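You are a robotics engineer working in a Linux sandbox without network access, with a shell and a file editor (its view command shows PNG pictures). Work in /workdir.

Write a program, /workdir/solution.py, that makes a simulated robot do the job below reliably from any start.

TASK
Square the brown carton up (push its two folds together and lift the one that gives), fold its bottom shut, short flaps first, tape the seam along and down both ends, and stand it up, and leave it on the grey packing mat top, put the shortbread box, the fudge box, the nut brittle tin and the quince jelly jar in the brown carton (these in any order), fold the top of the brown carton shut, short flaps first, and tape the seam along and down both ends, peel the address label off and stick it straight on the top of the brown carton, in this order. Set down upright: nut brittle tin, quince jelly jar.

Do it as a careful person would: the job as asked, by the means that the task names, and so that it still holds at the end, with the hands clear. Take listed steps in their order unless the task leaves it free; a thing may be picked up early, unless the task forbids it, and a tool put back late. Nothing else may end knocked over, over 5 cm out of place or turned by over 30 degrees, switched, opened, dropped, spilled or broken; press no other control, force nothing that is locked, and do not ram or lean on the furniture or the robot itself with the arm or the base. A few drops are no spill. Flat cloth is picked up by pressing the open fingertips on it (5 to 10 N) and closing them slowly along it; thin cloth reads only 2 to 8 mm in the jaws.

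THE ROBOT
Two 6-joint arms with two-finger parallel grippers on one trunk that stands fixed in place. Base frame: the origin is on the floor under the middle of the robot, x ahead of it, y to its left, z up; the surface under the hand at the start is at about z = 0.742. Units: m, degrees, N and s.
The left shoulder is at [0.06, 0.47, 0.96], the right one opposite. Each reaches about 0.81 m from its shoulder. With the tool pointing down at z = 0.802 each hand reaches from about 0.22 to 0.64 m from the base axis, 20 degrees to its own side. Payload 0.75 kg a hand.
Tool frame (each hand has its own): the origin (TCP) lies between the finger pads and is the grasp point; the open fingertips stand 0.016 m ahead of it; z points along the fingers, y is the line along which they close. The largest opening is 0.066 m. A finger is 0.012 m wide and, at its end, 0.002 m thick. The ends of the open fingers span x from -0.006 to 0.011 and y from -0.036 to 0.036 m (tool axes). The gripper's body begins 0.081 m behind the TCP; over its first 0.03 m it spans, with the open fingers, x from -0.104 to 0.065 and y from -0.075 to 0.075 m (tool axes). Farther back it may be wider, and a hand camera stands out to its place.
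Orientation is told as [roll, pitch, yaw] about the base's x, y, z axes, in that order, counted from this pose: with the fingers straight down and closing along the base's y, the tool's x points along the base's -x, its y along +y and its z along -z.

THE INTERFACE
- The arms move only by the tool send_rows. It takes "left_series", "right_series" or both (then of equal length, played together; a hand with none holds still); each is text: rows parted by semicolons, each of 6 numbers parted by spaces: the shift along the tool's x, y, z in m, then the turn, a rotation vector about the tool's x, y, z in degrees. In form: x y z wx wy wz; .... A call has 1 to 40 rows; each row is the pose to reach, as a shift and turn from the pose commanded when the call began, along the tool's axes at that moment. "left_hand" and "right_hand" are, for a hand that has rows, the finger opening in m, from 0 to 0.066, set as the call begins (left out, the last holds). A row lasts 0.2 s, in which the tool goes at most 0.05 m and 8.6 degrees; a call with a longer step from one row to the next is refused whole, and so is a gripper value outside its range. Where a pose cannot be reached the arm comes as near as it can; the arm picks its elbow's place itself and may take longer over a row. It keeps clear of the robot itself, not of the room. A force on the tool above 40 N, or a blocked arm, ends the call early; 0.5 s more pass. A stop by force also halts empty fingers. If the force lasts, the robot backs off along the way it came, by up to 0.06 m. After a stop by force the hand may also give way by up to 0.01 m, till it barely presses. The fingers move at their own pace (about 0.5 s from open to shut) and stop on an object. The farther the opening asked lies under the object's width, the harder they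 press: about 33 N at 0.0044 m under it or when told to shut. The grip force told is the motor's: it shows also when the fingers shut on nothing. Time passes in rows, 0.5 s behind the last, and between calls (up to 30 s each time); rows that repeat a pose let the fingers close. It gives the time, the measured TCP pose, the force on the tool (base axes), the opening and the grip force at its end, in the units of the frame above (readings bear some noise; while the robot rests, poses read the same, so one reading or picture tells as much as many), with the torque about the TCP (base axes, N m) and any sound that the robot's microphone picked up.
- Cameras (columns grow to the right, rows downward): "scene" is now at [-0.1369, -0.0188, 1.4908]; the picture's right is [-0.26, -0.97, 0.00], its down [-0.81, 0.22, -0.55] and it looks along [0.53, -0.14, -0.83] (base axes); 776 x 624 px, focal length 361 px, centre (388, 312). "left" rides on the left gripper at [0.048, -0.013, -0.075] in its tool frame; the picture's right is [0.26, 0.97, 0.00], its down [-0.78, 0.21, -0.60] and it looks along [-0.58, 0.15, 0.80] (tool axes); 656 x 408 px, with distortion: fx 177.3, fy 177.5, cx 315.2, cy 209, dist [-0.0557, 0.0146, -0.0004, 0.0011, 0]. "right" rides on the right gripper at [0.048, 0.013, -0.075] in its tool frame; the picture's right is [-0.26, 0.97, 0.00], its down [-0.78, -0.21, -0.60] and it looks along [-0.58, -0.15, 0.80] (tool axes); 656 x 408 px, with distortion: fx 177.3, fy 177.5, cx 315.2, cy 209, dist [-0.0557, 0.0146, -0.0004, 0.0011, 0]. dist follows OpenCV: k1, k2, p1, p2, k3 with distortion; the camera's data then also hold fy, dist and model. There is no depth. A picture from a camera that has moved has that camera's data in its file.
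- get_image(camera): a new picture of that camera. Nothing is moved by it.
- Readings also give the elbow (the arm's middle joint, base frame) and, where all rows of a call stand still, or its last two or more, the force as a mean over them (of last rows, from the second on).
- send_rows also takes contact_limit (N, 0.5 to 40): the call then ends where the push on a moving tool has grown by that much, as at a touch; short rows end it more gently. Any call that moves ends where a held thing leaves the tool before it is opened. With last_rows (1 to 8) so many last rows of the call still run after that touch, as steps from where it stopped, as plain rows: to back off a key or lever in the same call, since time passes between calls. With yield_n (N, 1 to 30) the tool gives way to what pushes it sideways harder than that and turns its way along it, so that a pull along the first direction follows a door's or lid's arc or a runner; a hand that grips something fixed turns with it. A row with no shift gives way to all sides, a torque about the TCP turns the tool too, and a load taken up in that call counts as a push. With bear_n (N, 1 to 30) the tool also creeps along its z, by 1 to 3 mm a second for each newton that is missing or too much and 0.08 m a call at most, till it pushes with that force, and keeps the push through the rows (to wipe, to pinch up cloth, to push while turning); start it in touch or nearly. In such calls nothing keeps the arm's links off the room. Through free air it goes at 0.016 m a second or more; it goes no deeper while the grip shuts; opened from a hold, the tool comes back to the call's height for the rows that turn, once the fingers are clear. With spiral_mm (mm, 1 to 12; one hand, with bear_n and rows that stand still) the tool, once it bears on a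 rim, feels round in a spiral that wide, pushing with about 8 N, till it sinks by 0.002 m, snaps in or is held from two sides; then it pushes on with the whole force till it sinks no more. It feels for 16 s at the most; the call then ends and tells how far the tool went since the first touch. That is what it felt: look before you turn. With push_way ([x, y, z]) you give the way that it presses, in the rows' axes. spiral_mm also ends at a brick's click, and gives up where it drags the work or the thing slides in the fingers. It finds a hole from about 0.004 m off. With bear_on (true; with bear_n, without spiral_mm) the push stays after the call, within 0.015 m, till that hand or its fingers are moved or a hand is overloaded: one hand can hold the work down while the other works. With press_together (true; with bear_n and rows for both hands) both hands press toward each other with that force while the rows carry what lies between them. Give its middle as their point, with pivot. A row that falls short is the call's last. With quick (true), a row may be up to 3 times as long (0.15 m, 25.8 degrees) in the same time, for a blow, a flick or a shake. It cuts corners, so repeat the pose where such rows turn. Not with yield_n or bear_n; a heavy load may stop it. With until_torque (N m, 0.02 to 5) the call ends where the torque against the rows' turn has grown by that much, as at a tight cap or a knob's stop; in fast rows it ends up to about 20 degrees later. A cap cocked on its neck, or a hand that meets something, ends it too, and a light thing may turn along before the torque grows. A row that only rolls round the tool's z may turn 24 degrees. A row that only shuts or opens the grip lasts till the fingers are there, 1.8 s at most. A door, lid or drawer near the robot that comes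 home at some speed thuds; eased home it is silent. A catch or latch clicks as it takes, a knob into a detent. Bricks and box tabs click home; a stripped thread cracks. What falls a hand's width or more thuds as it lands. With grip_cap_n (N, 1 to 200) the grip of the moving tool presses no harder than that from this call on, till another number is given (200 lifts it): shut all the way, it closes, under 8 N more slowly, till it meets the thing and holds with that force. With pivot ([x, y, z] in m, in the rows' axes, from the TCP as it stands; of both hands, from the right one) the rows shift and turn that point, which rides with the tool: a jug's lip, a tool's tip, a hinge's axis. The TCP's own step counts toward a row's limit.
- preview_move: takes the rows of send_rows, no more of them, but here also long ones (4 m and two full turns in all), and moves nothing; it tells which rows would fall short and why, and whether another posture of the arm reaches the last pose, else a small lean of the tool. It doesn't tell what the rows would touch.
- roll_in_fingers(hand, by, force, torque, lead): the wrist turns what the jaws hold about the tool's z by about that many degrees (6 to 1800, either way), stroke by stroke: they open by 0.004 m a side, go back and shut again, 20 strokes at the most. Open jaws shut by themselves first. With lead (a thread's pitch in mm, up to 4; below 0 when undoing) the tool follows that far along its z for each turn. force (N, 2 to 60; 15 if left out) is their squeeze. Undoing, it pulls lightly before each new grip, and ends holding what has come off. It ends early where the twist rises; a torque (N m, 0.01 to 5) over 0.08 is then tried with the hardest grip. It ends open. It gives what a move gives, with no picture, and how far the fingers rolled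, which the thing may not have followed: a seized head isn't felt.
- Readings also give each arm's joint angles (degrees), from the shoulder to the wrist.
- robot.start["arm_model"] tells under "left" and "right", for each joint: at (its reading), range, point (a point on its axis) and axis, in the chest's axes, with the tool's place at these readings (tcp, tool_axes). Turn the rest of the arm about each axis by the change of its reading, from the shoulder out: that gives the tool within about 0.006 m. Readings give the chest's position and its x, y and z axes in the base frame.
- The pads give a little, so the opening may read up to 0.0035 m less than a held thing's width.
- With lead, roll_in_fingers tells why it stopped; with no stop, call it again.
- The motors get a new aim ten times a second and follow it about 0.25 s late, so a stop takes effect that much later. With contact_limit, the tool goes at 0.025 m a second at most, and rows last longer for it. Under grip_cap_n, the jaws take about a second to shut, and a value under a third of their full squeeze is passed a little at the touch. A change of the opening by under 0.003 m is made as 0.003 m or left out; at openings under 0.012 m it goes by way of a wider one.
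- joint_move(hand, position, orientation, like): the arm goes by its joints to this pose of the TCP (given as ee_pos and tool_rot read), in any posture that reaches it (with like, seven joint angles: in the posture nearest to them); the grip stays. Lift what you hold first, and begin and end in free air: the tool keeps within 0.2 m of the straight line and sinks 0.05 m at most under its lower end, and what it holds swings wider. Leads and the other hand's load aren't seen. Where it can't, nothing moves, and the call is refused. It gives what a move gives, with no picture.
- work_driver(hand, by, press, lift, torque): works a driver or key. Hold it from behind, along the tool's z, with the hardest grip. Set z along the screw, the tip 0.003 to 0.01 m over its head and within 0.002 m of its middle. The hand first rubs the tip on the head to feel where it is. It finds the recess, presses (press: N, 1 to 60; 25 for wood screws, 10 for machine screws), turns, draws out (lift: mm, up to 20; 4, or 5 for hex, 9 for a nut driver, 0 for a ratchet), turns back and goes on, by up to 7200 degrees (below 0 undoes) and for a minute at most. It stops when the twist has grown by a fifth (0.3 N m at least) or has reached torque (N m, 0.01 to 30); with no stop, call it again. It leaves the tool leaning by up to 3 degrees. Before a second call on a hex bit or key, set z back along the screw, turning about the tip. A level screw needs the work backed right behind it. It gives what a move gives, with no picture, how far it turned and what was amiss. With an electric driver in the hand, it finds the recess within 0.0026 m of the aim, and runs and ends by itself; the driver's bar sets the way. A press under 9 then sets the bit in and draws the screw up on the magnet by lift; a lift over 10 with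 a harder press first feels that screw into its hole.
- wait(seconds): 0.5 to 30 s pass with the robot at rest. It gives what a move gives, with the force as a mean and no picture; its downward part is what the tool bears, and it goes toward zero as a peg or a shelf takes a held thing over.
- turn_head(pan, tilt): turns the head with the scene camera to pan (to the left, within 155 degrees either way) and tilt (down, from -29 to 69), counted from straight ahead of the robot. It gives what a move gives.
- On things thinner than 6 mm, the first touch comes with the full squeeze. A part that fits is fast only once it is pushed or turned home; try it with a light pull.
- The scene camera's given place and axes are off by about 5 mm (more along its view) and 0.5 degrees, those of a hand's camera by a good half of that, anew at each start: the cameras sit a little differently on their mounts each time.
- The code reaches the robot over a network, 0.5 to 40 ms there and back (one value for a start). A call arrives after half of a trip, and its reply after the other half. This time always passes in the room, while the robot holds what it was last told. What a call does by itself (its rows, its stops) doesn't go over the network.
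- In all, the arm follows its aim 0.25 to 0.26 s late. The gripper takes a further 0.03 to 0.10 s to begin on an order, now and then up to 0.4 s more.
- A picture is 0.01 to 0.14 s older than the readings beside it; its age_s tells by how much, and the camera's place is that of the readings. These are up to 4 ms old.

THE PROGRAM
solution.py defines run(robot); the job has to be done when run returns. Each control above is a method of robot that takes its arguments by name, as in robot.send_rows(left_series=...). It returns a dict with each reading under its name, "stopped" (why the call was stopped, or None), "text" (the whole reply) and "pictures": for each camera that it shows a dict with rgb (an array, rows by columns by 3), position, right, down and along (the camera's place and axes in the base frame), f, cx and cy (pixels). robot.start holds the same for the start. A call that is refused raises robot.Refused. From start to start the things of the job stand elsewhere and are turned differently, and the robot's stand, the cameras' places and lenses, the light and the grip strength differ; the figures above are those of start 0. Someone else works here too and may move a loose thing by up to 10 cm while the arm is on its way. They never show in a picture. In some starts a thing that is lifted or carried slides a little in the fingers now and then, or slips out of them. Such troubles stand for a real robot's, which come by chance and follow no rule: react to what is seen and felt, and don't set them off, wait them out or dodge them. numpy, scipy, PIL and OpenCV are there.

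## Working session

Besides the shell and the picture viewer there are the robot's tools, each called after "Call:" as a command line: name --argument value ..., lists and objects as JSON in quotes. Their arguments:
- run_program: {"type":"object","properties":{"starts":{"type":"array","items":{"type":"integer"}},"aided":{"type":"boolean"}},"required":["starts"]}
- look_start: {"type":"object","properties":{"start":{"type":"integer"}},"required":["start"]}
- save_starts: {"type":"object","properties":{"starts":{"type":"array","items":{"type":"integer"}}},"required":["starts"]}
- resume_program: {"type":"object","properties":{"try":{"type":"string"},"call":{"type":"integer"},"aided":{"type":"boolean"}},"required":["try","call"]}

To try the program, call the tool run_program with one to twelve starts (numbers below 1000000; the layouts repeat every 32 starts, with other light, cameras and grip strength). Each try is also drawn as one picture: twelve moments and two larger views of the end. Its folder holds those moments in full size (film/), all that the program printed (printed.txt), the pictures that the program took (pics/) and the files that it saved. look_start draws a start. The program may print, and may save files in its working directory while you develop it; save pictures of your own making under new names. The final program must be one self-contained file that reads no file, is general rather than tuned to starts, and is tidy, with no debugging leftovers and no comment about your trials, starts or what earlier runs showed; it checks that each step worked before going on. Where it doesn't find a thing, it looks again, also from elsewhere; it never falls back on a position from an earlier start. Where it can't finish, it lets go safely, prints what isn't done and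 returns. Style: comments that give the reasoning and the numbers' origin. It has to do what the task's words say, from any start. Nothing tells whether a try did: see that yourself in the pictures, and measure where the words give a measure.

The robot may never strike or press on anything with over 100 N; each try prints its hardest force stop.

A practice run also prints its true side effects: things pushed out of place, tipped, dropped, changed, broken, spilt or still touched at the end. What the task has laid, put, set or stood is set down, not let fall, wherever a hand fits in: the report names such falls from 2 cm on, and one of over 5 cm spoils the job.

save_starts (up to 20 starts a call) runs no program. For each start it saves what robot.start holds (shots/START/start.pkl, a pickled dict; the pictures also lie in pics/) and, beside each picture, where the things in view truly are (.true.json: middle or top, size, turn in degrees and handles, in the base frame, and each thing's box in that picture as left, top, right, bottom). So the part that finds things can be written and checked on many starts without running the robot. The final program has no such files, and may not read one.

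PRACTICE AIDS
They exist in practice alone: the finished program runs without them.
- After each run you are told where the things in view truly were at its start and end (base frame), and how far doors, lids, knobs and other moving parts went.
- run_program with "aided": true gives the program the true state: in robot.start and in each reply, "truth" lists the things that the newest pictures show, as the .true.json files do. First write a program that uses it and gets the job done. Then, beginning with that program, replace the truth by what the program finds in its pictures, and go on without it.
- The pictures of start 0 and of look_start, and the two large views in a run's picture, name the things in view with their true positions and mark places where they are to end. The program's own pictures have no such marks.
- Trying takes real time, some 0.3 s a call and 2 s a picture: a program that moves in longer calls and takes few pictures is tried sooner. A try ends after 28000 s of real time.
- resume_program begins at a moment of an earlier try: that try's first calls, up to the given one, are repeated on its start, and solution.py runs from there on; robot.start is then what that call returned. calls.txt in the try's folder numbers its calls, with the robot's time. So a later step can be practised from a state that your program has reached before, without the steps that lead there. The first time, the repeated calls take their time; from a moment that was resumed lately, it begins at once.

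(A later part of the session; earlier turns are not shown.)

```bash
cd /workdir; cat dev/pack.py | sed -n 1,165p; cat dev/thing.py
```

```text
# ---------------------------------------------------------------- packing

def transfer(thing, over, target, pick, drop, tilt, roll, lean):
    """The hand's route, with the thing's foot as high as `over` on the way; up there the fingers may lean more."""
    start, end = thing.grasp(pick, tilt, roll), target.grasp(drop, tilt, roll)
    up = [(raised(pose, over - at.foot[2])[0], aim(azimuth, tilt + lean, roll)) for pose, at, azimuth in ((start, thing, pick), (end, target, drop))]
    return [up[0], raised(start, 0.05), start, raised(start, 0.05), *up, raised(end, 0.07), end, raised(end, 0.07), up[1]]


# The heights to clear (the goods, the carton's flaps), and the fingers' tilts to try.
INTO_CARTON, ON_TABLE = ([0.91], (8, 0, 16, 24)), ((0.845, 0.93), (8, 20, 32, 45))


def jaws_for(b, hand, thing):
    """The opening with which to come down on a thing, and the room that the fingers need beside it.

    Wide open, unless a neighbour stands too close for that; then it may be brushed.
    """
    if any(finger_room([thing.grasp(a, 8, 0)], 0.066, b.around(thing.name)) > 0.003 for a in thing.azimuths(hand)):
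        return 0.066, 0.003
    return thing.size[1] + 0.009, -0.003


def plan_move(b, hand, thing, targets, heights, tilts):
    """A plan that takes a thing to one of these places; None if there is none."""
    obstacles, jaws = [b.carton, *b.around(thing.name), *contents(b)], jaws_for(b, hand, thing)

    def fits(pose, opening, room):
        return (overreach(hand, *pose) < 0 and finger_room([pose], opening, obstacles) > room
                and rate_route(hand, [pose], obstacles, least=3)[1] is not None)

    def options():
        for tilt, roll in product(tilts, (0, 180)):
            picks = [a for a in thing.azimuths(hand) if fits(thing.grasp(a, tilt, roll), *jaws)]
            for target in targets if picks else ():
                drops = [a for a in target.azimuths(hand) if fits(target.grasp(a, tilt, roll), thing.size[1] + 0.006, 0.003)]
                yield from product([thing], heights, [target], picks[:2], drops[:2], [tilt], [roll], (0, 18))

    try:
        return choose(hand, transfer, options(), obstacles, 8, 1)
    except NoWay:
        return None


def move_thing(b, hand, plan):
    thing, over, target, pick, *posture = plan.option
    log('move', hand, thing.name, thing.foot, target.foot, pick, posture)
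    b.begin(hand, plan)
    b.move(hand, raised(plan.route[1], 0.02), jaws=0.066)
    found = recheck(b, hand, thing, 0.27)
    route = transfer(found, over, target, pick + found.yaw - thing.yaw, *posture)
    b.move(hand, raised(route[2], 0.035))
    b.settle(hand); show(b, 'above', thing)
    recheck(b, hand, found, 0.135)
    b.grip(hand, jaws_for(b, hand, thing)[0])
    b.move(hand, route[2], step=0.015)
    b.grip(hand, 0.0); show(b, 'grip', thing)
    high = b.pose(hand)[0][2] - route[2][0][2]  # the fingers hold it this much higher than planned

    def lower(rest):
        """Down until the thing stands; how far above `rest` that is."""
        b.settle(hand); show(b, 'over', thing)
        b.move(hand, raised(rest, 0.02), step=0.015)
        for _ in range(2):  # the joints' friction may pass for a touch once
            b.move(hand, raised(rest, min(high, 0) - 0.004), step=0.004, contact_limit=10); show(b, 'down', thing)
            above = b.pose(hand)[0][2] - rest[0][2] - high
            if above < 0.005:
                break
        return above

    if not grips(b, hand, thing):
        raise Stuck("the %s hand missed the %s" % (hand, thing.name))
    b.holding = b.things.pop(thing.name)
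    try:
        b.move(hand, *route[3:7], step=0.025)
        if lower(route[7]) > 0.012:
            raise Stuck("the %s does not go down into its place" % thing.name)
    except Stuck:
        if grips(b, hand, thing):
            b.move(hand, raised(b.goal(hand), max(0, route[4][0][2] - b.goal(hand)[0][2])), route[4], route[3], step=0.025)
            lower(route[2])
            raise
        print("The %s slipped from the fingers." % thing.name)
        if np.linalg.norm((b.pose(hand)[0] - route[7][0])[:2]) > 0.02:
            raise
    b.holding = None
    b.grip(hand, thing.size[1] + 0.007)
    b.move(hand, *route[8:], step=0.02); show(b, 'free', thing)
    return target


def slot(carton, name, count):
    """The place in the carton for the first or second box or can.

    The cans stand on the bare floor between the short flaps; the boxes lie across on those flaps, which slope by 11 degrees.
    """
    yaw = wrap(carton.yaw, 180)
    x, y, floor, lean = (((0, -0.026, BOARD, 0), (0, 0.038, BOARD, 0)) if blank(name).round
                         else ((0.066, 0, 2 * BOARD, -11), (-0.066, 0, 2 * BOARD, 11)))[count]
    return Thing(name, *(carton.centre + rz(yaw) @ vec(x, y, 0))[:2], yaw + 90, MAT + floor, lean)


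def contents(b):
    return [slot(b.carton, name, count) for name, count in b.packed.items()]


def free_slots(b, name):
    taken = [count for other, count in b.packed.items() if blank(other).round == blank(name).round]
    return {slot(b.carton, name, count): count for count in (0, 1) if count not in taken}


def free_spots(b, thing):
    """Places on the table for a thing, clear of all else and of the edges (0.19 before and 0.45 left of the mat's middle)."""
    spots = [thing.at(x, y, heading(vec(x, y, 0) - SHOULDER["right"]) + turned)
             for x in b.mat[0] + np.arange(-0.145, 0.2, 0.02) for y in b.mat[1] + np.arange(0, 0.42, 0.02)
             for turned in ((0,) if thing.round else (15, 45, -15, -60))]
    solids = [b.carton, *b.around(thing.name)]
    return [spot for spot in spots if spot.rim()[:, 0].min() > b.mat[0] - 0.185 and spot.rim()[:, 1].max() < b.mat[1] + 0.44
            and all(solid(spot.rim() + z * EZ).min() > 0.018 for solid in solids for z in (0.01, 0.11, 0.15))]


def set_down(b, thing, spots):
    """Bring a thing to the first of these spots that a hand can get it to; False if there is none."""
    for spot, hand in ((spot, hand) for spot in spots for hand in HANDS):
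        if plan := plan_move(b, hand, thing, [spot], *ON_TABLE):
            b.things[thing.name] = move_thing(b, hand, plan)
            park(b, hand)
            see_things(b, thing.name)
            return True
    return False


def move_aside(b, thing, harmless=bool):
    """Bring a thing to the left of the mat, the farther the better."""
    spots = [spot for spot in free_spots(b, thing) if spot.foot[1] > b.mat[1] + 0.24 and spot.foot[0] < b.mat[0] + 0.1]
    return set_down(b, thing, filter(harmless, sorted(spots, key=lambda spot: -spot.foot[1])))


def pack_one(b):
    """One thing goes into the carton, or to a spot from which the right hand can take it there."""
    loose = [whereabouts(b, name) for name in GOODS if name not in b.packed]
    # The boxes go in first: the taller cans would leave the fingers no room beside them.
    due = [thing for thing in loose if not thing.round] or loose
    for thing, hand in product(due, ("right", "left")):
        slots = free_slots(b, thing.name)
        if plan := plan_move(b, hand, thing, slots, *INTO_CARTON):
            b.packed[thing.name] = slots[move_thing(b, hand, plan)]
            b.expected, b.mishaps = b.carton, 0
            return finish(b)
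    for thing in due:
        spots = sorted(free_spots(b, thing), key=lambda spot: np.linalg.norm(spot.foot[:2] - (0.2, 0)))[:40]
        if set_down(b, thing, (spot for spot in spots if plan_move(b, "right", spot, free_slots(b, thing.name), *INTO_CARTON))):
            return None

    def out_of_the_way(thing):
        return min(box(thing.rim()).min() for box in due) > 0.035

    for thing in loose:
        if thing not in due and not out_of_the_way(thing) and move_aside(b, thing, out_of_the_way):
            return None
    raise NoWay("no hand can bring the %s to the carton" % due[0].name)




# ---------------------------------------------------------------- goods, label feeder and tape gun

SIZES = {"nut brittle tin": (0.051, 0.051, 0.062), "quince jelly jar": (0.048, 0.048, 0.058),
         "fudge box": (0.075, 0.05, 0.036), "shortbread box": (0.11, 0.046, 0.04),
         "label feeder": (0.118, 0.12, 0.075), "tape gun": (0.108, 0.108, 0.058)}
GOODS = list(SIZES)[:4]
LIDS = {"nut brittle tin": 0.051, "quince jelly jar": 0.044}

# Colours as ranges of the tints (see there), wide enough for glare and shade.
WHITE, BLUE = ((-0.1, 0.12), (-0.12, 0.1), (0.35, 9)), ((-9, 0.15), (0.1, 9), (-9, 0.2))
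YELLOW, ORANGE = ((-0.1, 0.3), (-9, -0.14), (0.28, 9), (-9, -0.03)), ((0.15, 9), (-9, -0.15), (-9, 0.3))
PINK, ROSE = ((0, 0.45), (-0.1, 0.1), (0.25, 9)), ((0.25, 0.6), (-0.2, 0.1), (-9, 0.35))
MINT, GREEN = ((-9, -0.03), (-0.25, 0.05), (0.1, 9)), ((-9, -0.08), (-0.45, 0), (-9, 0.3))
DARK, RED = ((-0.08, 0.1), (-0.1, 0.08), (-9, 0.15)), ((0.45, 9), (-0.22, 0.1), (-9, 0.4))
COLOURS = dict(zip(SIZES, ((WHITE, BLUE), (YELLOW, ORANGE), (PINK, ROSE), (MINT, GREEN), (WHITE, DARK), (RED, RED))))


class Thing:
    """A box or can that stands at (x, y) on `floor`, its length along `yaw`."""

    def __init__(self, name, x=0.0, y=0.0, yaw=0.0, floor=TABLE, lean=0.0):
        self.name, self.foot, self.yaw, self.size = name, vec(x, y, floor), yaw, vec(*SIZES[name])
        self.lean = lean  # about its length, while it is being set down
        self.round = self.size[0] == self.size[1]
        self.top = self.foot + self.size[2] * EZ

    def at(self, x, y, yaw):
        return type(self)(self.name, x, y, yaw, self.foot[2])

    def points(self, xs, ys, z):
        return self.foot + np.array(list(product(xs, ys, [z]))) @ rz(self.yaw).T

    def yaws(self):
        return [0] if self.round else range(0, 180, 15)

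    def __call__(self, points):
        """The thing as an obstacle."""
        x, y, z = np.abs((points - self.foot) @ rz(self.yaw)).T
        half, above = self.size / 2, points[:, 2] - self.top[2]
        return outside(np.hypot(x, y) - half[0], above) if self.round else outside(x - half[0], y - half[1], above)

    def rim(self):
        """Points round its foot."""
        ring = np.array([flat(a) for a in range(0, 360, 15)])
        ring = ring if self.round else (ring * 1.5).clip(-1, 1)
        return self.foot + (ring * self.size / 2) @ rz(self.yaw).T

    def patches(self, eye):
        """Points of its two colours: on its top, and on the sides that face the eye."""
        rim = self.rim()
        top = self.top + np.vstack([(rim[::2] - self.foot) * 0.8, (rim[::4] - self.foot) * 0.4])
        ahead = rim[self(rim + 0.01 * unit((eye - self.foot) * (1, 1, 0)) + 0.01 * EZ) > 0.006]
        return top, np.vstack([ahead[i::2] + share * self.size[2] * EZ for i, share in enumerate((0.25, 0.6))])

    def edges(self, eye):
        if self.round:
            return circle((self.top, np.eye(3)), LIDS[self.name] / 2)
        return seen_edges(((self.foot + self.top)[None] / 2, rz(self.yaw)[None], self.size[None] / 2), eye, True)

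    def azimuths(self, hand):
        """The ways in which the fingers may lean with the jaws across its width, the handiest first."""
        reach = heading(self.foot - SHOULDER[hand])
        return [reach + a for a in (0, 30, -30, 60, -60, 90, -90)] if self.round else [reach + wrap(self.yaw - reach, 180)]

    def grasp(self, azimuth, tilt, roll):
        """High up, so that the gripper's rail stays above the carton's walls."""
        lean = turn(self.lean * flat(self.yaw))
        height = self.size[2] - (0.008 if self.round else 0.004)
        return self.foot + lean[:, 2] * height + abs(sin(self.lean)) * self.size[1] / 2 * EZ, lean @ aim(azimuth, tilt, roll)


LABEL, OVERHANG = vec(0.114, 0.076), 0.024


class Feeder(Thing):
    """The label lies on its top and overhangs the end from which `yaw` points."""

    def yaws(self):
        return range(0, 360, 12)

    def label(self):
        return self.top - (self.size[0] / 2 + OVERHANG - LABEL[0] / 2) * flat(self.yaw)

    def patches(self, eye):
        return (self.points((-0.078, -0.05, -0.02, 0.005, 0.026), (-0.033, 0.033), self.size[2]),
                np.vstack([self.points((-0.035, 0, 0.04), (-0.052, 0.052), self.size[2]), self.points([0.046], (-0.025, 0, 0.025), self.size[2])]))

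    def edges(self, eye):
        body = self.points([0.0045], [0], 0.0365)[0]  # a thin bar stands ahead of it
        return seen_edges((np.array([body, self.label()]), np.array([rz(self.yaw)] * 2),
                           np.array([(0.107, 0.118, 0.073), (*LABEL, 0.001)]) / 2), eye)


# The gun's frame: origin in the roll's middle, x toward the roller, z along the roll's axle.
ROLL_RADIUS, HUB_RADIUS, ROLL_SIDE, AXLE = 0.054, 0.0375, 0.0255, 0.029
HANDLE, HANDLE_HALF = vec(-0.1217, -0.027, 0), vec(0.064, 0.0105, 0.015)
ROLLER, ROLLER_RADIUS = vec(0.103, -0.058, 0), 0.0125
GUN_GRIP = vec(-0.093, -0.027, -0.003)


class Gun(Thing):
    """The tape gun lying on its side, with (x, y) under its roll's middle."""

    def yaws(self):
        return range(0, 360, 8)

    def frame(self):
        return self.foot + AXLE * EZ, rz(self.yaw)

    def __call__(self, points):
        x, y, z = ((points - self.frame()[0]) @ self.frame()[1]).T
        return np.min([super().__call__(points), outside(np.abs(x + 0.037) - 0.155, np.abs(y + 0.027) - 0.012, z - 0.02),
                       outside(np.abs(x - 0.083) - 0.035, np.abs(y + 0.045) - 0.028, z - AXLE)], axis=0)

    def patches(self, eye):
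        return (self.points((-0.018, 0, 0.018), (-0.018, 0, 0.018), AXLE + ROLL_SIDE),
                self.points(np.linspace(-0.18, -0.075, 9), [HANDLE[1]], AXLE + 0.012))

    def edges(self, eye):
        p, R = self.frame()
        parts = [circle((p + ROLL_SIDE * EZ, R), radius) for radius in (HUB_RADIUS, ROLL_RADIUS)]
        parts.append(seen_edges(((p + R @ HANDLE)[None], R[None], HANDLE_HALF[None]), eye))
        return [np.vstack(part) for part in zip(*parts)]


def blank(name):
    return {"label feeder": Feeder, "tape gun": Gun}.get(name, Thing)(name)


def refine_thing(edges, thing, reach):
    """The thing's place within `reach` (m), by its edges alone; and the share of them that shows."""
    def score(at, coarse=False):
        return edges.along(*thing.at(*at).edges(edges.view.pose[0]), coarse)

    turns = 0 if len(thing.yaws()) == 1 else 3
    grid = np.linspace(-reach, reach, 2 * math.ceil(reach / 0.003) + 1)
    shifts = np.array(list(product(grid, grid, [0])))
    starts = []
    for turned in sorted({-2 * turns, -turns, 0, turns, 2 * turns}):
        points, pieces = thing.at(*thing.foot[:2], thing.yaw + turned).edges(edges.view.pose[0])
        scores = edges.along(points + shifts[:, None], pieces, True)
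        starts.append((scores.max(), *(thing.foot + shifts[scores.argmax()])[:2], thing.yaw + turned))
    value, at = climb(score, max(starts)[1:], (0.0015, 0.0015, turns / 2), 0.2)
    return thing.at(*at), value / edges.length(*thing.at(*at).edges(edges.view.pose[0]))


def likeness(view, tint, colour):
    """How well each pixel has this colour, from -0.5 to 1. Glare may bleach a light one."""
    margin = np.min([np.minimum(t - low, high - t) for t, (low, high) in zip(tint, colour)], axis=0)
    bleached = (colour[2][0] > 0) & (view.rgb.min(axis=2) > 235)
    return np.float32(np.where(bleached, 1, (1 + margin / 0.06).clip(-0.5, 1)) * view.free)


def find_thing(view, mat, thing, taken=(), before=None):
    """Search the table for the thing's two colours, and confirm by its edges. Gives it and a score up to about 1."""
    tint, edges, eye = tints(view, mat), Edges(view), view.pose[0]
    images = [likeness(view, tint, colour) for colour in COLOURS[thing.name]]

    def colour_score(thing, shifts=np.zeros((1, 3))):
        first, second = (sample(image, view.project(points + shifts[:, None])).mean(axis=1) for image, points in zip(images, thing.patches(eye)))
        return (first + second + np.minimum(first, second)) / 3

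    def confirmed(guess, reach, bonus=0.0):
        option, shown = refine_thing(edges, guess, reach)
        return option, colour_score(option)[0] / 2 + shown + bonus

    shifts = np.array(list(product(np.arange(-0.21, 0.3, 0.007), np.arange(-0.5, 0.55, 0.007), [0])))
    for solid in taken:
        shifts = shifts[solid(shifts + (*mat[:2], thing.top[2] - 0.02)) > 0.01]
    scores = np.array([colour_score(thing.at(*mat[:2], yaw), shifts) for yaw in thing.yaws()])
    # What is half hidden fits in several ways, so the place where it was `before` counts for more.
    found = [confirmed(before, 0.018, 0.2)] if before else []
    for _ in range(3):
        turned, place = np.unravel_index(scores.argmax(), scores.shape)
        scores[:, np.linalg.norm(shifts - shifts[place], axis=1) < 0.04] = -1
        found.append(confirmed(thing.at(*(mat + shifts[place])[:2], thing.yaws()[turned]), 0.009))
    return max(found, key=lambda option: option[1])


def gun_close_up():
    """The edges that the holding hand's camera sees: two rings round the hub, the roll's rim and the handle's tail."""
    ring = np.array([flat(angle) for angle in np.linspace(150, 250, 16)])
    tail = np.array([(-0.09, -0.0165, 0.014), (-0.194, -0.0165, 0.014), (-0.194, -0.0342, 0.014), (-0.09, -0.0342, 0.014)])
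    parts = [(radius * ring + 0.0253 * EZ, np.cross(EZ, ring)) for radius in (0.0354, 0.0375, 0.0529, 0.0529)]
    parts += [(np.linspace(a, b, 10)[1:-1], np.tile(unit(b - a), (8, 1))) for a, b in zip(tail, tail[1:])]
    points, along = (np.vstack(part) for part in zip(*parts))
    return points, 0.0003 * along


def find_hold(view, prior, count=500):
    """How the gun sits in the hand, and how clearly its edges show there; the view's pose is in tool axes.

    The narrow fingers let it slip, pivot about the jaws' line and rock between them. A millimetre moves
    the roll by several pixels, so a crowd of guesses is bred, on a small picture first.
    """
    points, pieces = gun_close_up()
    random = np.random.default_rng(0)
    spread = vec(0.005, 0.0008, 0.004, 5, 6, 0.6)
    start = np.r_[prior[0], Rotation.from_matrix(prior[1] @ aim(0, 0, 180).T).as_euler("ZYX", degrees=True)] * (1, 0, 1, 0, 1, 0) + (0, -0.026, 0, 0, 0, 0)

    def holds(crowd):
        return crowd[..., :3], Rotation.from_euler("ZYX", crowd[..., 3:], degrees=True).as_matrix() @ aim(0, 0, 180)

    def look_at(crowd):
        p, R = holds(crowd)
        at = (points - p[:, None]) @ R
        return edges.showing(at, pieces @ R, coarse)[0].mean(axis=1), sample(edges.view.free, edges.view.project(at)).mean(axis=1)

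    def score(crowd):
        # An edge in view that does not show counts against a guess.
        shown, in_view = look_at(crowd)
        return shown / (0.1 if coarse else 0.3) - 0.35 * in_view - 0.004 * (((crowd - start) / spread) ** 2).sum(axis=1)

    crowd = start + spread * random.normal(size=(count, 6))
    for shrink, coarse in ((6, True), (3, True), (1, True), (1, False)):
        edges = Edges(view.shrunk(shrink))
        scores = score(crowd)
        for _ in range(10):
            a, b, c = crowd[random.integers(count, size=(3, count))]
            young = a + random.uniform(0, 0.8, (count, 1)) * (b - c) + 0.01 * spread * random.normal(size=(count, 6))
            crowd, scores = np.vstack([crowd, young]), np.r_[scores, score(young)]
            fittest = np.argsort(-scores)[:count]
            crowd, scores = crowd[fittest], scores[fittest]
    shown, in_view = look_at(crowd[:1])
    return holds(crowd[0]), shown[0] / max(0.5, in_view[0])
```

```bash
cd /workdir; grep -n "^def \|^# ---" dev/steps.py | sed -n '30,200p' | tr '\n' ';' | cut -c1-2500; echo; sed -n '/^def grip_handle/,/^def bare_spots/p' dev/steps.py; sed -n '/^GUN_HOLD/,/^def grip_handle/p' dev/steps.py
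```

```text
281:def widest(b, carton, gap):;287:def plan_opening(b):;305:def pin_lower_layer(b, plan):;329:def raise_walls(b, least):;367:def open_flat(b, least):;384:def flap_grip(carton, i, swing, side, offset, bend=0.0):;391:def plan_carry(b, target, flaps, hands=("right", "left")):;419:def carry(b, target, plans):;433:def slide(b, target, flaps=range(4)):;450:# ---------------------------------------------------------------- folding an end shut;452:def on_flap(carton, i, angle, R, out=0.0):;462:def plan_short_folds(b):;485:def fold_short_flaps(b):;495:def plan_crease(b, i):;507:def crease(b, i):;525:def plan_long_fold(b, hand, also=()):;540:def plan_hold(b, also=()):;557:def hold_shut(b, plan):;566:def plan_long_folds(b):;571:def fold_long_flaps(b):;597:def plan_closing(b):;615:def close_top(b):;644:# ---------------------------------------------------------------- taping;649:def handle_grip(gun, roll):;653:def grip_handle(b, roll):;669:def let_go_of_gun(b, gun):;676:def shift_gun(b, to):;683:def ready_gun(b):;692:def gun_swing(gun):;702:def take_gun(b):;719:def lay_gun(b):;732:def tape_stations(last_rake, rock, drift=0.0):;758:def gun_at(carton, hold, s, z, rake, along, up, rock=0.0, aside=0.0):;770:def roller_in(hold):;774:def see_hold(b, prior):;785:def unrocked(hold):;790:def plan_taping(b):;803:def tape_seam(b, helping):;864:def tape_spots(carton):;871:def peer_at(b, point, normal):;900:def bare_spots(b):;911:# ---------------------------------------------------------------- turning the carton over;913:def plan_steering(b, target):;931:def steer(b, target):;942:def tumbled(carton):;948:def plan_tumble(b):;968:def tumble(b):;980:def plan_spreading(b, flaps):;1002:def spread(b, flaps):;

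def grip_handle(b, roll):
    above = raised(handle_grip(whereabouts(b, "tape gun"), roll), 0.11)
    b.jump("right", *above, like=solve_joints("right", *above))
    b.move("right", raised(above, -0.03), jaws=0.066)
    gun = recheck(b, "right", b.things["tape gun"], 0.15)
    b.move("right", raised(handle_grip(gun, roll), 0.04), jaws=0.045)
    b.settle("right")
    recheck(b, "right", gun, 0.075)
    b.move("right", handle_grip(gun, roll), step=0.015)
    b.settle("right")
    b.grip("right", 0.0); show(b, 'grip')
    if not 0.017 < b.opening("right") < 0.028 and not FAKE:
        raise Stuck("the right hand missed the tape gun's handle")
    return gun


def let_go_of_gun(b, gun):
    b.holding = None
    b.grip("right", 0.045)
    b.shift("right", 0.1 * EZ)
    b.things["tape gun"] = gun


def shift_gun(b, to):
    """Slide and turn the gun on the table."""
    gun = grip_handle(b, 0)
    b.move("right", *[handle_grip(gun.at(*at), 0) for at in np.linspace((*gun.foot[:2], gun.yaw), (*to.foot[:2], gun.yaw + wrap(to.yaw - gun.yaw)), 5)], step=0.01)
    let_go_of_gun(b, to)


def ready_gun(b):
    """The roll has to lie on the camera's side of the hand; the wrist reaches that only with the gun near and turned to the left."""
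    gun = whereabouts(b, "tape gun")
    handy = heading(handle_grip(gun, 0)[0] - SHOULDER["right"]) + 24
    if wrap(handy - gun.yaw) > 3 or gun.foot[0] > 0.55:
        shift_gun(b, gun.at(min(gun.foot[0], 0.54), gun.foot[1], max(handy, wrap(gun.yaw))))
        park(b, "right")


def gun_swing(gun):
    """The hand's way up from the table: the heavy roll stays behind and comes to hang under the fingers."""
    p, R = handle_grip(gun, 180)
    return [(p + 0.2 * sin(a) * EZ + 0.1 * (1 - cos(a)) * flat(gun.yaw), R) for a in range(0, 91, 15)]


# With the fingers pointing up, the gun swings back until its roll rests on a finger, which is a hold that repeats.
GUN_POSTURES = np.array([(-25, 10, 70, 0, 90, 80), (-25, 10, 85, 0, 40, 0), (-25, 10, 90, 0, -15, 0), (-25, 10, 90, 0, -85, 0), (-10, 10, 90, 0, -35, 0)], float)


def take_gun(b):
    gun = b.holding = grip_handle(b, 180)
    del b.things["tape gun"]
    b.move("right", *gun_swing(gun), step=0.02)
    b.shift("right", 0.08 * EZ)
    for q in GUN_POSTURES[:-1]:
        b.by_joints("right", q)
    for squeeze in (24, 18, 13):  # a strong grip has to be eased to let it swing
        seen = see_hold(b, GUN_HOLD); log('swung', seen and ints([1000 * seen[0][0], math.degrees(math.asin(-seen[1][0, 2]))]), b.now.get('right_finger_force'))
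        if seen and seen[1][0, 2] < -sin(14):
            break
        b.grip("right", 0.0, grip_cap_n=squeeze)
        b.wait(1)
        b.grip("right", 0.0, grip_cap_n=200)
    b.by_joints("right", GUN_POSTURES[-1])


def lay_gun(b):
    """Back to where it lay, unless it is as good as down already."""
    gun = b.holding
    if b.pose("right")[0][2] > gun.top[2]:
        for q in GUN_POSTURES[2::-1]:
            b.by_joints("right", q)
        route = gun_swing(gun)[-2::-1]
        b.jump("right", *raised(route[0], 0.06), like=solve_joints("right", *route[-1]))
        b.move("right", *route, step=0.015); show(b, 'gun down')
    let_go_of_gun(b, gun)
    park(b, "right")


def tape_stations(last_rake, rock, drift=0.0):
    """The roller's way up the far wall, along the seam toward the robot and down the near wall, by parts.

    Each station is (along the seam, above the lid, rake, push along the seam, push upward, rock, aside). The tape
    takes from about 6 N on, and the rakes keep the roll, the blade and the hand off the carton. Before
    that force is reached the handle rocks in the jaws. So on the near wall the gun pushes nearly end on;
    on the far wall, where it cannot, the hand keeps rocking it further, by `rock` degrees in all.
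    That lets the roller sink and swing to the left, so it is aimed higher and by `drift` to the right.
    The long flaps end 6 mm short of the far edge: the roller comes down beyond that step, and hops once to be sure.
    """
    edge, r = LONG / 2 + BOARD, ROLLER_RADIUS
    wall, peak = edge + r, 0.0007 * rock - 0.008
    return {
        "approach": [(-wall - 0.04, 0.05, 105, 0, 0), (-wall - 0.012, -0.04, 112, 0, 0)],
        "far wall": [(-wall, -0.04, 112, 4, 1, 0, 0.3 * drift), (-wall, -0.04, 114, 7, 2, 0.45 * rock - 4, 0.6 * drift),
                     (-wall, peak, 114, 7, 2, rock - 4, drift), (-wall, peak - 0.002, 112, 4, 0, 0, drift)],
        "corner": [(-wall - 0.004, 0.004, 112, 0, 0), (-edge - 0.006, r + 0.008, 105, 0, 0), (-0.1, r + 0.007, 62, 0, 0)],
        "landing": [(-0.1, r, 62, 0.5, -6), (-0.1, r, 62, 1, -10)],
        "hop": [(-0.099, r + 0.006, 62, 0, 0), (-0.087, r + 0.006, 62, 0, 0), (-0.087, r, 62, 1, -10)],
        "first half": [(s, r, 62, 1, -10) for s in (-0.058, -0.03)],
        "second half": [(s, r, np.interp(s, (-0.03, 0.1), (62, 40)), 1, -10) for s in (0, 0.03, 0.06, 0.085, edge - 0.006)],
        "near wall": [(edge, r + 0.004, 30, 0, 0), (wall + 0.008, r + 0.004, last_rake, 0, 0), (wall + 0.006, -0.004, last_rake, 0, 0), (wall, -0.004, last_rake, -4, 0)]
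        + [(wall, z, last_rake + more, -9, -1) for z, more in ((-0.004, 0), (-0.014, 0), (-0.026, 3), (-0.038, 7))],
        "away": [(wall + 0.012, -0.036, last_rake + 12, 0, 0), (edge + 0.05, 0, 45, 0, 0), (edge + 0.06, 0.07, 45, 0, 0)]}


def gun_at(carton, hold, s, z, rake, along, up, rock=0.0, aside=0.0):
    """The hand's pose for a station; `rake` is how far the handle is raised from the way of travel."""
    top, seam = carton.lid()
    force = along * seam + up * EZ
    x, y = -seam * cos(rake) - EZ * sin(rake), EZ * cos(rake) - seam * sin(rake)
    p, R = put(top + s * seam + z * EZ + aside * np.cross(EZ, seam), np.column_stack([x, y, np.cross(x, y)]), ROLLER)
    across = R @ unit(np.cross(ROLLER - GUN_GRIP, EZ))
    give = np.interp(force @ across, (-7, -4, 4, 7), (-0.014, -0.004, 0.004, 0.014))  # the first 4 degrees of rocking
    gun = placed((p + give * across + 0.0003 * force, R), put(GUN_GRIP, rz(-np.sign(give) * rock), GUN_GRIP))
    return pushing(placed(gun, hold), force, roller_in(hold))


def roller_in(hold):
    return relative(hold, (ROLLER, np.eye(3)))[0]


def see_hold(b, prior):
    """How the gun sits in the hand, if that can be seen: a gun matches by about 0.35, chance by 0.18 at most."""
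    if not 0.017 < b.opening("right") < 0.03:
        raise Stuck("the tape gun is not in the hand as it should be")
    view = look(b, "right")
    view.pose, view.free[:] = relative(b.pose("right"), view.pose), 1
    hold, match = find_hold(view, prior)
    note('hold', b, view, hold, match)
    return hold if match > 0.22 else None


def unrocked(hold):
    """The hold as it will be with nothing pushing on the gun."""
    return hold[0], hold[1] @ rz(heading(hold[1][0]))


def plan_taping(b):
    """Holding the gun out, the shoulder stalls at a load of 1.59; the gun weighs 0.58 of the gripper."""
    def tape_the_seam(last_rake):
        return [gun_at(b.carton, GUN_HOLD, *station) for part in tape_stations(last_rake, 20).values() for station in part]

    def load(pose):
        q = solve_joints("right", *pose)
        return shoulder_load("right", q) + 0.58 * (placed(pose, relative(GUN_HOLD, (np.zeros(3), DOWN)))[0] - SHOULDER["right"]) @ flat(q[0])

    plan = b.choose("right", tape_the_seam, product((12, 16, 20, 25)), [b.carton], enough=0, least=-10)
    return {"right": plan._replace(room=min(plan.room + 7 - plan.option[0] / 5, 150 * (1.52 - max(load(pose[:2]) for pose in plan.route[:8]))))}


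def tape_seam(b, helping):
    """One strip over the shut end. The left hand holds it, and goes on along `helping` once half the strip is stuck."""
    carton, plan = b.carton, plan_taping(b)["right"]
    top, seam = carton.lid()
    across = np.cross(EZ, seam)
    hold, last, aside, ahead = GUN_HOLD, None, 0.0, 0.0

    def roll(*stations, in_the_air=False):
        """Gives the roller's place. The gun shifts in the fingers with every push, so the hand's camera keeps track of it."""
        nonlocal hold, last, aside
        last, aimed_at = stations[-1], carton.but(centre=carton.centre + aside * across + ahead * seam)
        b.move("right", *[gun_at(aimed_at, hold, *station) for station in stations], step=0.005 if any(last[3:]) else 0.012, swing=4)
        if in_the_air:
            b.settle("right", within=0.002)  # the arm sags by a centimetre and more under the gun
        seen = see_hold(b, hold) or hold
        hold, roller = unrocked(seen), b.where("right", roller_in(seen)) - top; note('station', b, carton, hold, last[:5])
        aside = np.clip(aside - 0.5 * roller @ across, -0.01, 0.01)  # the soft arm drifts off the seam
        if np.linalg.norm(b.lag("right")) > 0.04 and not FAKE:
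            raise Stuck("the tape gun has caught on the carton")
        return roller

    def roll_slowly(part, **options):
        for station in parts[part]:
            roll(station, **options)

    def tear_off():
        b.shift("right", 0.12 * across)

    take_gun(b)
    # The weaker the grip, the further it has to be rocked for the same force; more still after a strip that did not take.
    rock = np.interp(b.now["right_finger_force"], (25, 33, 41), (20, 11, 8)) + 3 * carton.strips
    parts = tape_stations(*plan.option, rock, 0.0009 * rock + 0.005 * bool(b.packed))
    try:
        hold = unrocked(see_hold(b, hold) or hold)
        b.jump("right", *gun_at(carton, hold, *parts["approach"][0])[:2], like=plan.posture)
        roll_slowly("approach", in_the_air=True)
        ahead = np.clip(roll(*parts["far wall"]) @ seam - parts["far wall"][-1][0] - 0.002, 0, 0.012)  # the push may move the carton
        roll(*parts["corner"], in_the_air=True)
        roll(*parts["landing"])
        roll(*parts["hop"])
        roll_slowly("first half")
        b.move("left", helping[0], step=0.01)
        b.move("left", helping[1])
        roll_slowly("second half")
        # The light carton would slide from the push on its near wall.
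        b.move("left", *helping[2:4], jaws=0.0)
        b.move("left", *helping[4:], step=0.005); show(b, 'pressed')
        roll_slowly("near wall")
    except Stuck as trouble:
        log('TAPE', trouble)
        if last and b.opening("right") > 0.015:
            b.move("right", gun_at(carton, GUN_HOLD, 1.2 * last[0], 0.09, np.clip(last[2], 45, 105), 0, 0), step=0.02)
            tear_off()
        raise
    b.move("right", *[gun_at(carton, hold, s + ahead, *rest) for s, *rest in parts["away"]])
    tear_off(); show(b, 'torn')
    b.move("left", helping[3], helping[2])
    lay_gun(b)
    park(b, "left")


def tape_spots(carton):
    """Points (with their normals) that the strip has to cover: down the far and the near wall, then along the lid."""
    top, seam = carton.lid()
    return ([(top + way * (LONG / 2 + BOARD) - depth * EZ, way) for way in (-seam, seam) for depth in (0.012, 0.029)]
            + [(top + s * seam, EZ) for s in np.linspace(-0.095, 0.095, 11)])


def peer_at(b, point, normal):
    """A hand's view of a spot on the seam, between or beyond its open fingers; None if neither gets there."""
    seam, sprung = b.carton.lid()[1], b.carton.folded(45, 0, 2)
    width = point + np.outer((-0.04, 0, 0.04), np.cross(seam, EZ))

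    def look_at_the_tape(side, rise, far, turned, tilt, roll):
        camera = point + far * (flat(heading(normal if normal[2] < 0.5 else -seam) + side) * cos(rise) + EZ * sin(rise))
        return [put(camera, aim(heading(point - SHOULDER[hand]) + turned, tilt, roll), CAMERA_AT[hand])]

    def sees(option):
        p, R = look_at_the_tape(*option)[0]
        rays = (width - p) @ R - CAMERA_AT[hand]
        at_fingers = CAMERA_AT[hand] + rays * 0.065 / np.maximum(-rays[:, :1], 0.001)
        return unit(rays[1]) @ CAMERA_ALONG[hand] > cos(35) and ((np.abs(at_fingers[:, 1]) < 0.028) | (at_fingers[:, 2] > 0.05)).all()

    for hand in HANDS[::-1]:
        options = filter(sees, product((0, 25, -25, 50, -50), (45, 55), (0.19, 0.23), (0, 45, -45, 90, -90), (10, 30, 50), range(-165, 180, 15)))
        try:
            plan = choose(hand, look_at_the_tape, options, [sprung, *b.around()], 8, 3, [sprung, *b.around()])
        except NoWay:
            continue
        b.begin(hand, plan)
        b.grip(hand, 0.066)
        view = look(b, hand)
        park(b, hand)
        return view
    return None


def bare_spots(b):
GUN_HOLD = (GUN_GRIP, aim(0, -17, 180))  # the tool in the gun's frame


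def handle_grip(gun, roll):
    return placed(gun.frame(), (GUN_GRIP, aim(0, 0, roll)))


def grip_handle(b, roll):
```

```bash
cd /workdir; grep -l "STUCK.*left the tool\|slipped" runs/0[5-8]*/log.txt runs/0[5-8]*/printed.txt 2>/dev/null | sed 's/\/[a-z]*.txt//' | sort -u | while read r; do echo "$r: $(grep -h 'STUCK.*left the tool' $r/log.txt | cut -c1-110 | head -2 | tr '\n' '|') $(grep -h slipped $r/printed.txt | head -2)"; done; echo; grep -n -B8 -A12 "STUCK.*left the tool" runs/082_start79/log.txt | cut -c1-170 | head -40;  grep -n -B6 -A10 "STUCK.*left the tool" runs/082_start93/log.txt | cut -c1-170 | head -30
```

```text
runs/050_start4:  
runs/051_start4:  
runs/082_start79: STUCK 351 shut and tape the bottom stopped (right hand): the held thing left the tool; the commanded pose is n| 
runs/082_start93: STUCK 621 shut and tape the top stopped in row 6 (right hand): the held thing left the tool; the commanded pos| 

158-#341 st [127 -4 12 -9 -1] [117 -8 -12 17 2] [117 -8 -14 17 1] m0.35 F[-5 2 -8] 
159-#343 st [127 -14 12 -9 -1] [117 -1 -23 17 3] [117 -1 -24 17 2] m0.36 F[-6 -3 -2] rip
160-#345 st [127 -26 15 -9 -1] [117 -2 -31 20 3] [117 -2 -32 19 2] m0.35 F[-4 3 -0] 
161-#347 st [127 -38 19 -9 -1] [118 -1 -46 25 3] [118 -2 -47 24 2] m0.36 F[-4 4 -1] rip
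162-#349 torn c[461 -182 868] yaw-30 zt0 sk89 f[91 104 91 104 1 0 2 0] | l e[0 -0 5] F[-2 1 15] w0 r e[-1 -2 3] F[2 5 -4] w22
163-STOP 351 stopped (right hand): the held thing left the tool; the commanded pose is now the measured one
164-TEXT 351 heard: thud
165-TEXT 351 stopped (right hand): the held thing left the tool; the commanded pose is now the measured one
166:STUCK 351 shut and tape the bottom stopped (right hand): the held thing left the tool; the commanded pose is now the measured one
167-heard snap
168-#361 SEE c[455 -183 867] yaw-30 zt0 sk90 f[90 90 95 91 0 0 0 0] shown 0.26 err[3 -2 -1 1 0] f[-1 -14 4 -13]
169-#362 thing nut brittle tin [410 1 0] score 1.18 err[0 -0 0]
170-#362 thing quince jelly jar [468 104 0] score 1.27 err[-1 -0 0]
171-#362 thing fudge box [299 1 81] score 1.11 err[1 0 -0]
172-#362 thing shortbread box [355 84 177] score 1.03 err[2 1 1]
173-#362 thing label feeder [579 32 -4] score 1.15 err[0 0 -0]
174-#362 thing tape gun [617 -726 54] score 0.32 err[407 -555 86]
175-#365 thing tape gun [276 -698 282] score -0.02 err[66 -527 -46]
176-#368 thing tape gun [618 -722 67] score 0.36 err[407 -550 -81]
177-#369 thing tape gun [617 -725 55] score 0.32 err[406 -554 87]
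178-#372 thing tape gun [276 -706 282] score -0.01 err[66 -534 -46]
315-#610 SEE c[447 -133 794] yaw143 zt0 sk92 f[92 90 94 90 90 90 90 90] shown 0.31 err[1 0 0 0 -0] f[4 0 3 0]
316-r tape_the_seam room 10 [20] [6 32 91 -47 -64 55] 
317-#613 recheck tape gun [500 -564 7] score 0.18 err[-2 0 1]
318-#618 recheck tape gun [500 -564 6] score 0.12 err[-2 0 0]
319-#620 grip c[454 -133 794] yaw143 zt0 sk93 f[88 90 90 90 90 90 90 90] | l e[2 3 2] F[-1 2 15] w66 r e[1 0 0] F[1 0 3] w22
320-STOP 621 stopped in row 6 (right hand): the held thing left the tool; the commanded pose is now the measured one
321:STUCK 621 shut and tape the top stopped in row 6 (right hand): the held thing left the tool; the commanded pose is now the measured one
322-#631 SEE c[446 -133 794] yaw143 zt0 sk94 f[90 90 55 90 90 90 90 90] shown 0.33 err[-0 -0 0 -0 1] f[2 0 4 1]
323-#632 thing label feeder [581 76 326] score 1.13 err[1 -1 -1]
324-#632 thing tape gun [497 -563 8] score 0.86 err[-5 1 0]
325-PLACE room 12 nr 0 c[446 -133 794] yaw143 zt0 sk94 f[90 90 55 90 90 90 90 90]
326-l fold_a_long_flap room 15 [40, 55, 180] [44 42 63 54 43 107] 
327-r fold_a_long_flap room 15 [0, 55, 180] [29 -7 131 81 20 86] 
328-l hold_both_flaps room 12 [35, 50, 180, (135, 62)] [55 34 76 -148 -25 -41] 
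329-#635 SEE c[446 -133 794] yaw143 zt0 sk94 f[90 90 54 90 90 90 90 90] shown 0.32 err[-0 -0 0 -0 1] f[43 1 3 1]
330-#637 left c[457 -145 794] yaw142 zt0 sk93 f[79 89 51 89 90 90 90 90] | l e[6 1 7] F[-1 3 5] w0 r e[-1 -0 -3] F[0 -0 1] w12
331-#638 left c[457 -145 794] yaw142 zt0 sk93 f[80 89 51 89 90 90 90 90] | l e[6 1 6] F[-1 2 6] w0 r e[-1 -1 -3] F[1 -1 1] w12
```

```bash
cd /workdir; grep -E "^move|grip \[|over \[|down \[|free \[|STUCK" runs/082_start88/log.txt | sed -n '1,32p' | cut -c1-150; grep -h "swung" runs/082_start{79,93,88,87,82}/log.txt | tr '\n' ';'; echo; cat runs/050_start4/printed.txt | tail -5 | cut -c1-250; tail -5 runs/082_start79/printed.txt | cut -c1-300; ls runs/082_start79; sed -n '349,353p' runs/082_start79/calls.txt
```

```text
move left fudge box [ 0.3407 -0.0257  0.74  ] [0.4739 0.1403 0.74  ] 27.375 [-4.146968762542727, 8, 0, 0]
#65 grip [340 -27 759] y-153 t1 | l e[-1 -0 -2] F[2 -3 6] w49
#67 over [474 140 831] y176 t2 | l e[-1 -0 -0] F[-6 6 -1] w49
#69 down [474 138 759] y177 t1 | l e[-1 -2 3] F[-4 2 8] w49
#71 free [474 138 758] y177 t0 | l e[-1 -3 2] F[1 -1 -3] w58
STUCK 156 square the carton up the left fingertip does not come to rest on the ledge
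move right shortbread box [0.3142 0.1169 0.74  ] [ 0.5101 -0.2649  0.749 ] 76.5 [74.74999999999997, 24, 0, 0]
#557 grip [315 116 760] y-103 t0 | r e[1 -2 -2] F[1 3 4] w44
#558 over [509 -264 841] y-105 t11 | r e[1 -1 1] F[1 -0 0] w44
#560 down [512 -260 786] y-104 t12 | r e[0 0 0] F[1 0 3] w44
#561 down [512 -258 786] y-104 t12 | r e[0 0 0] F[0 1 4] w44
#565 over [316 118 809] y-103 t1 | r e[2 0 2] F[5 9 -3] w44
#567 down [315 118 760] y-103 t1 | r e[0 0 0] F[2 4 1] w44
#568 down [315 118 760] y-103 t0 | r e[0 0 0] F[-2 -5 1] w44
STUCK 568 pack the goods the shortbread box does not go down into its place
move right shortbread box [0.3155 0.12   0.74  ] [ 0.3852 -0.2339  0.749 ] 77.625 [75.00000000000003, 24, 0, 0]
#599 grip [318 120 760] y-103 t0 | r e[1 -3 -3] F[0 2 6] w44
#601 over [392 -234 846] y-105 t11 | r e[1 -1 0] F[-5 -3 1] w44
#603 down [394 -232 788] y-106 t11 | r e[0 0 0] F[1 0 3] w44
#604 down [395 -231 787] y-106 t11 | r e[0 0 0] F[1 1 3] w44
#608 over [318 123 814] y-102 t1 | r e[1 1 2] F[1 3 -0] w44
#610 down [318 124 760] y-102 t1 | r e[0 2 4] F[0 -1 4] w44
STUCK 610 pack the goods the shortbread box does not go down into its place
move right shortbread box [0.3189 0.1261 0.74  ] [ 0.513  -0.2671  0.749 ] 78.0 [74.50000000000006, 24, 0, 0]
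#641 grip [319 126 760] y-102 t0 | r e[1 -0 2] F[2 3 6] w44
#643 over [512 -261 842] y-105 t11 | r e[0 -0 -0] F[1 -1 1] w44
#645 down [517 -256 785] y-105 t12 | r e[0 0 0] F[1 1 2] w44
#646 down [518 -255 785] y-105 t12 | r e[0 0 0] F[0 0 4] w44
#648 free [514 -265 769] y-104 t1 | r e[1 1 -3] F[0 0 -3] w53
move left fudge box [0.4739 0.1384 0.74  ] [0.3139 0.0003 0.74  ] -4.147 [-103.36585944365942, 8, 0, 0]
#659 grip [474 137 758] y177 t0 | l e[0 0 -1] F[3 -2 7] w49
#661 over [315 -1 829] y77 t1 | l e[-0 -1 -0] F[-4 7 -1] w49
swung [-91 23] 33.4;swung [-91 18] 33.7;swung [-91 23] 33.1;swung [-88 22] 33.0;swung [-90 22] 33.2;swung None 31.4;swung [-88 20] 31.8;swung [-93 -5] 33.3;swung [-89 20] 32.6;swung [-93 16] 32.7;swung [-93 12] 32.7;swung [-92 25] 32.7;
Could not shut and tape the bottom: stopped (right hand): the held thing left the tool; the commanded pose is now the measured one.
Could not shut and tape the bottom: the tape gun is not to be seen.
Could not shut and tape the bottom: the tape gun is not to be seen.
Could not shut and tape the bottom: the tape gun is not to be seen.
calls.txt
film
film.png
log.txt
mark_1.pkl
mark_2.pkl
mark_2_120.pkl
mark_2_134.pkl
mark_2_184.pkl
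mark_2_65.pkl
mark_2_73.pkl
mark_3.pkl
mark_3_197.pkl
mark_4.pkl
mark_4_210.pkl
mark_5.pkl
mark_5_222.pkl
mark_5_239.pkl
mark_5_254.pkl
mark_5_274.pkl
pics
printed.txt
solution.py
views
349 573.7 s send_rows
350 576.5 s send_rows
351 579.3 s joint_move
352 579.4 s get_image
353 580.6 s send_rows
```

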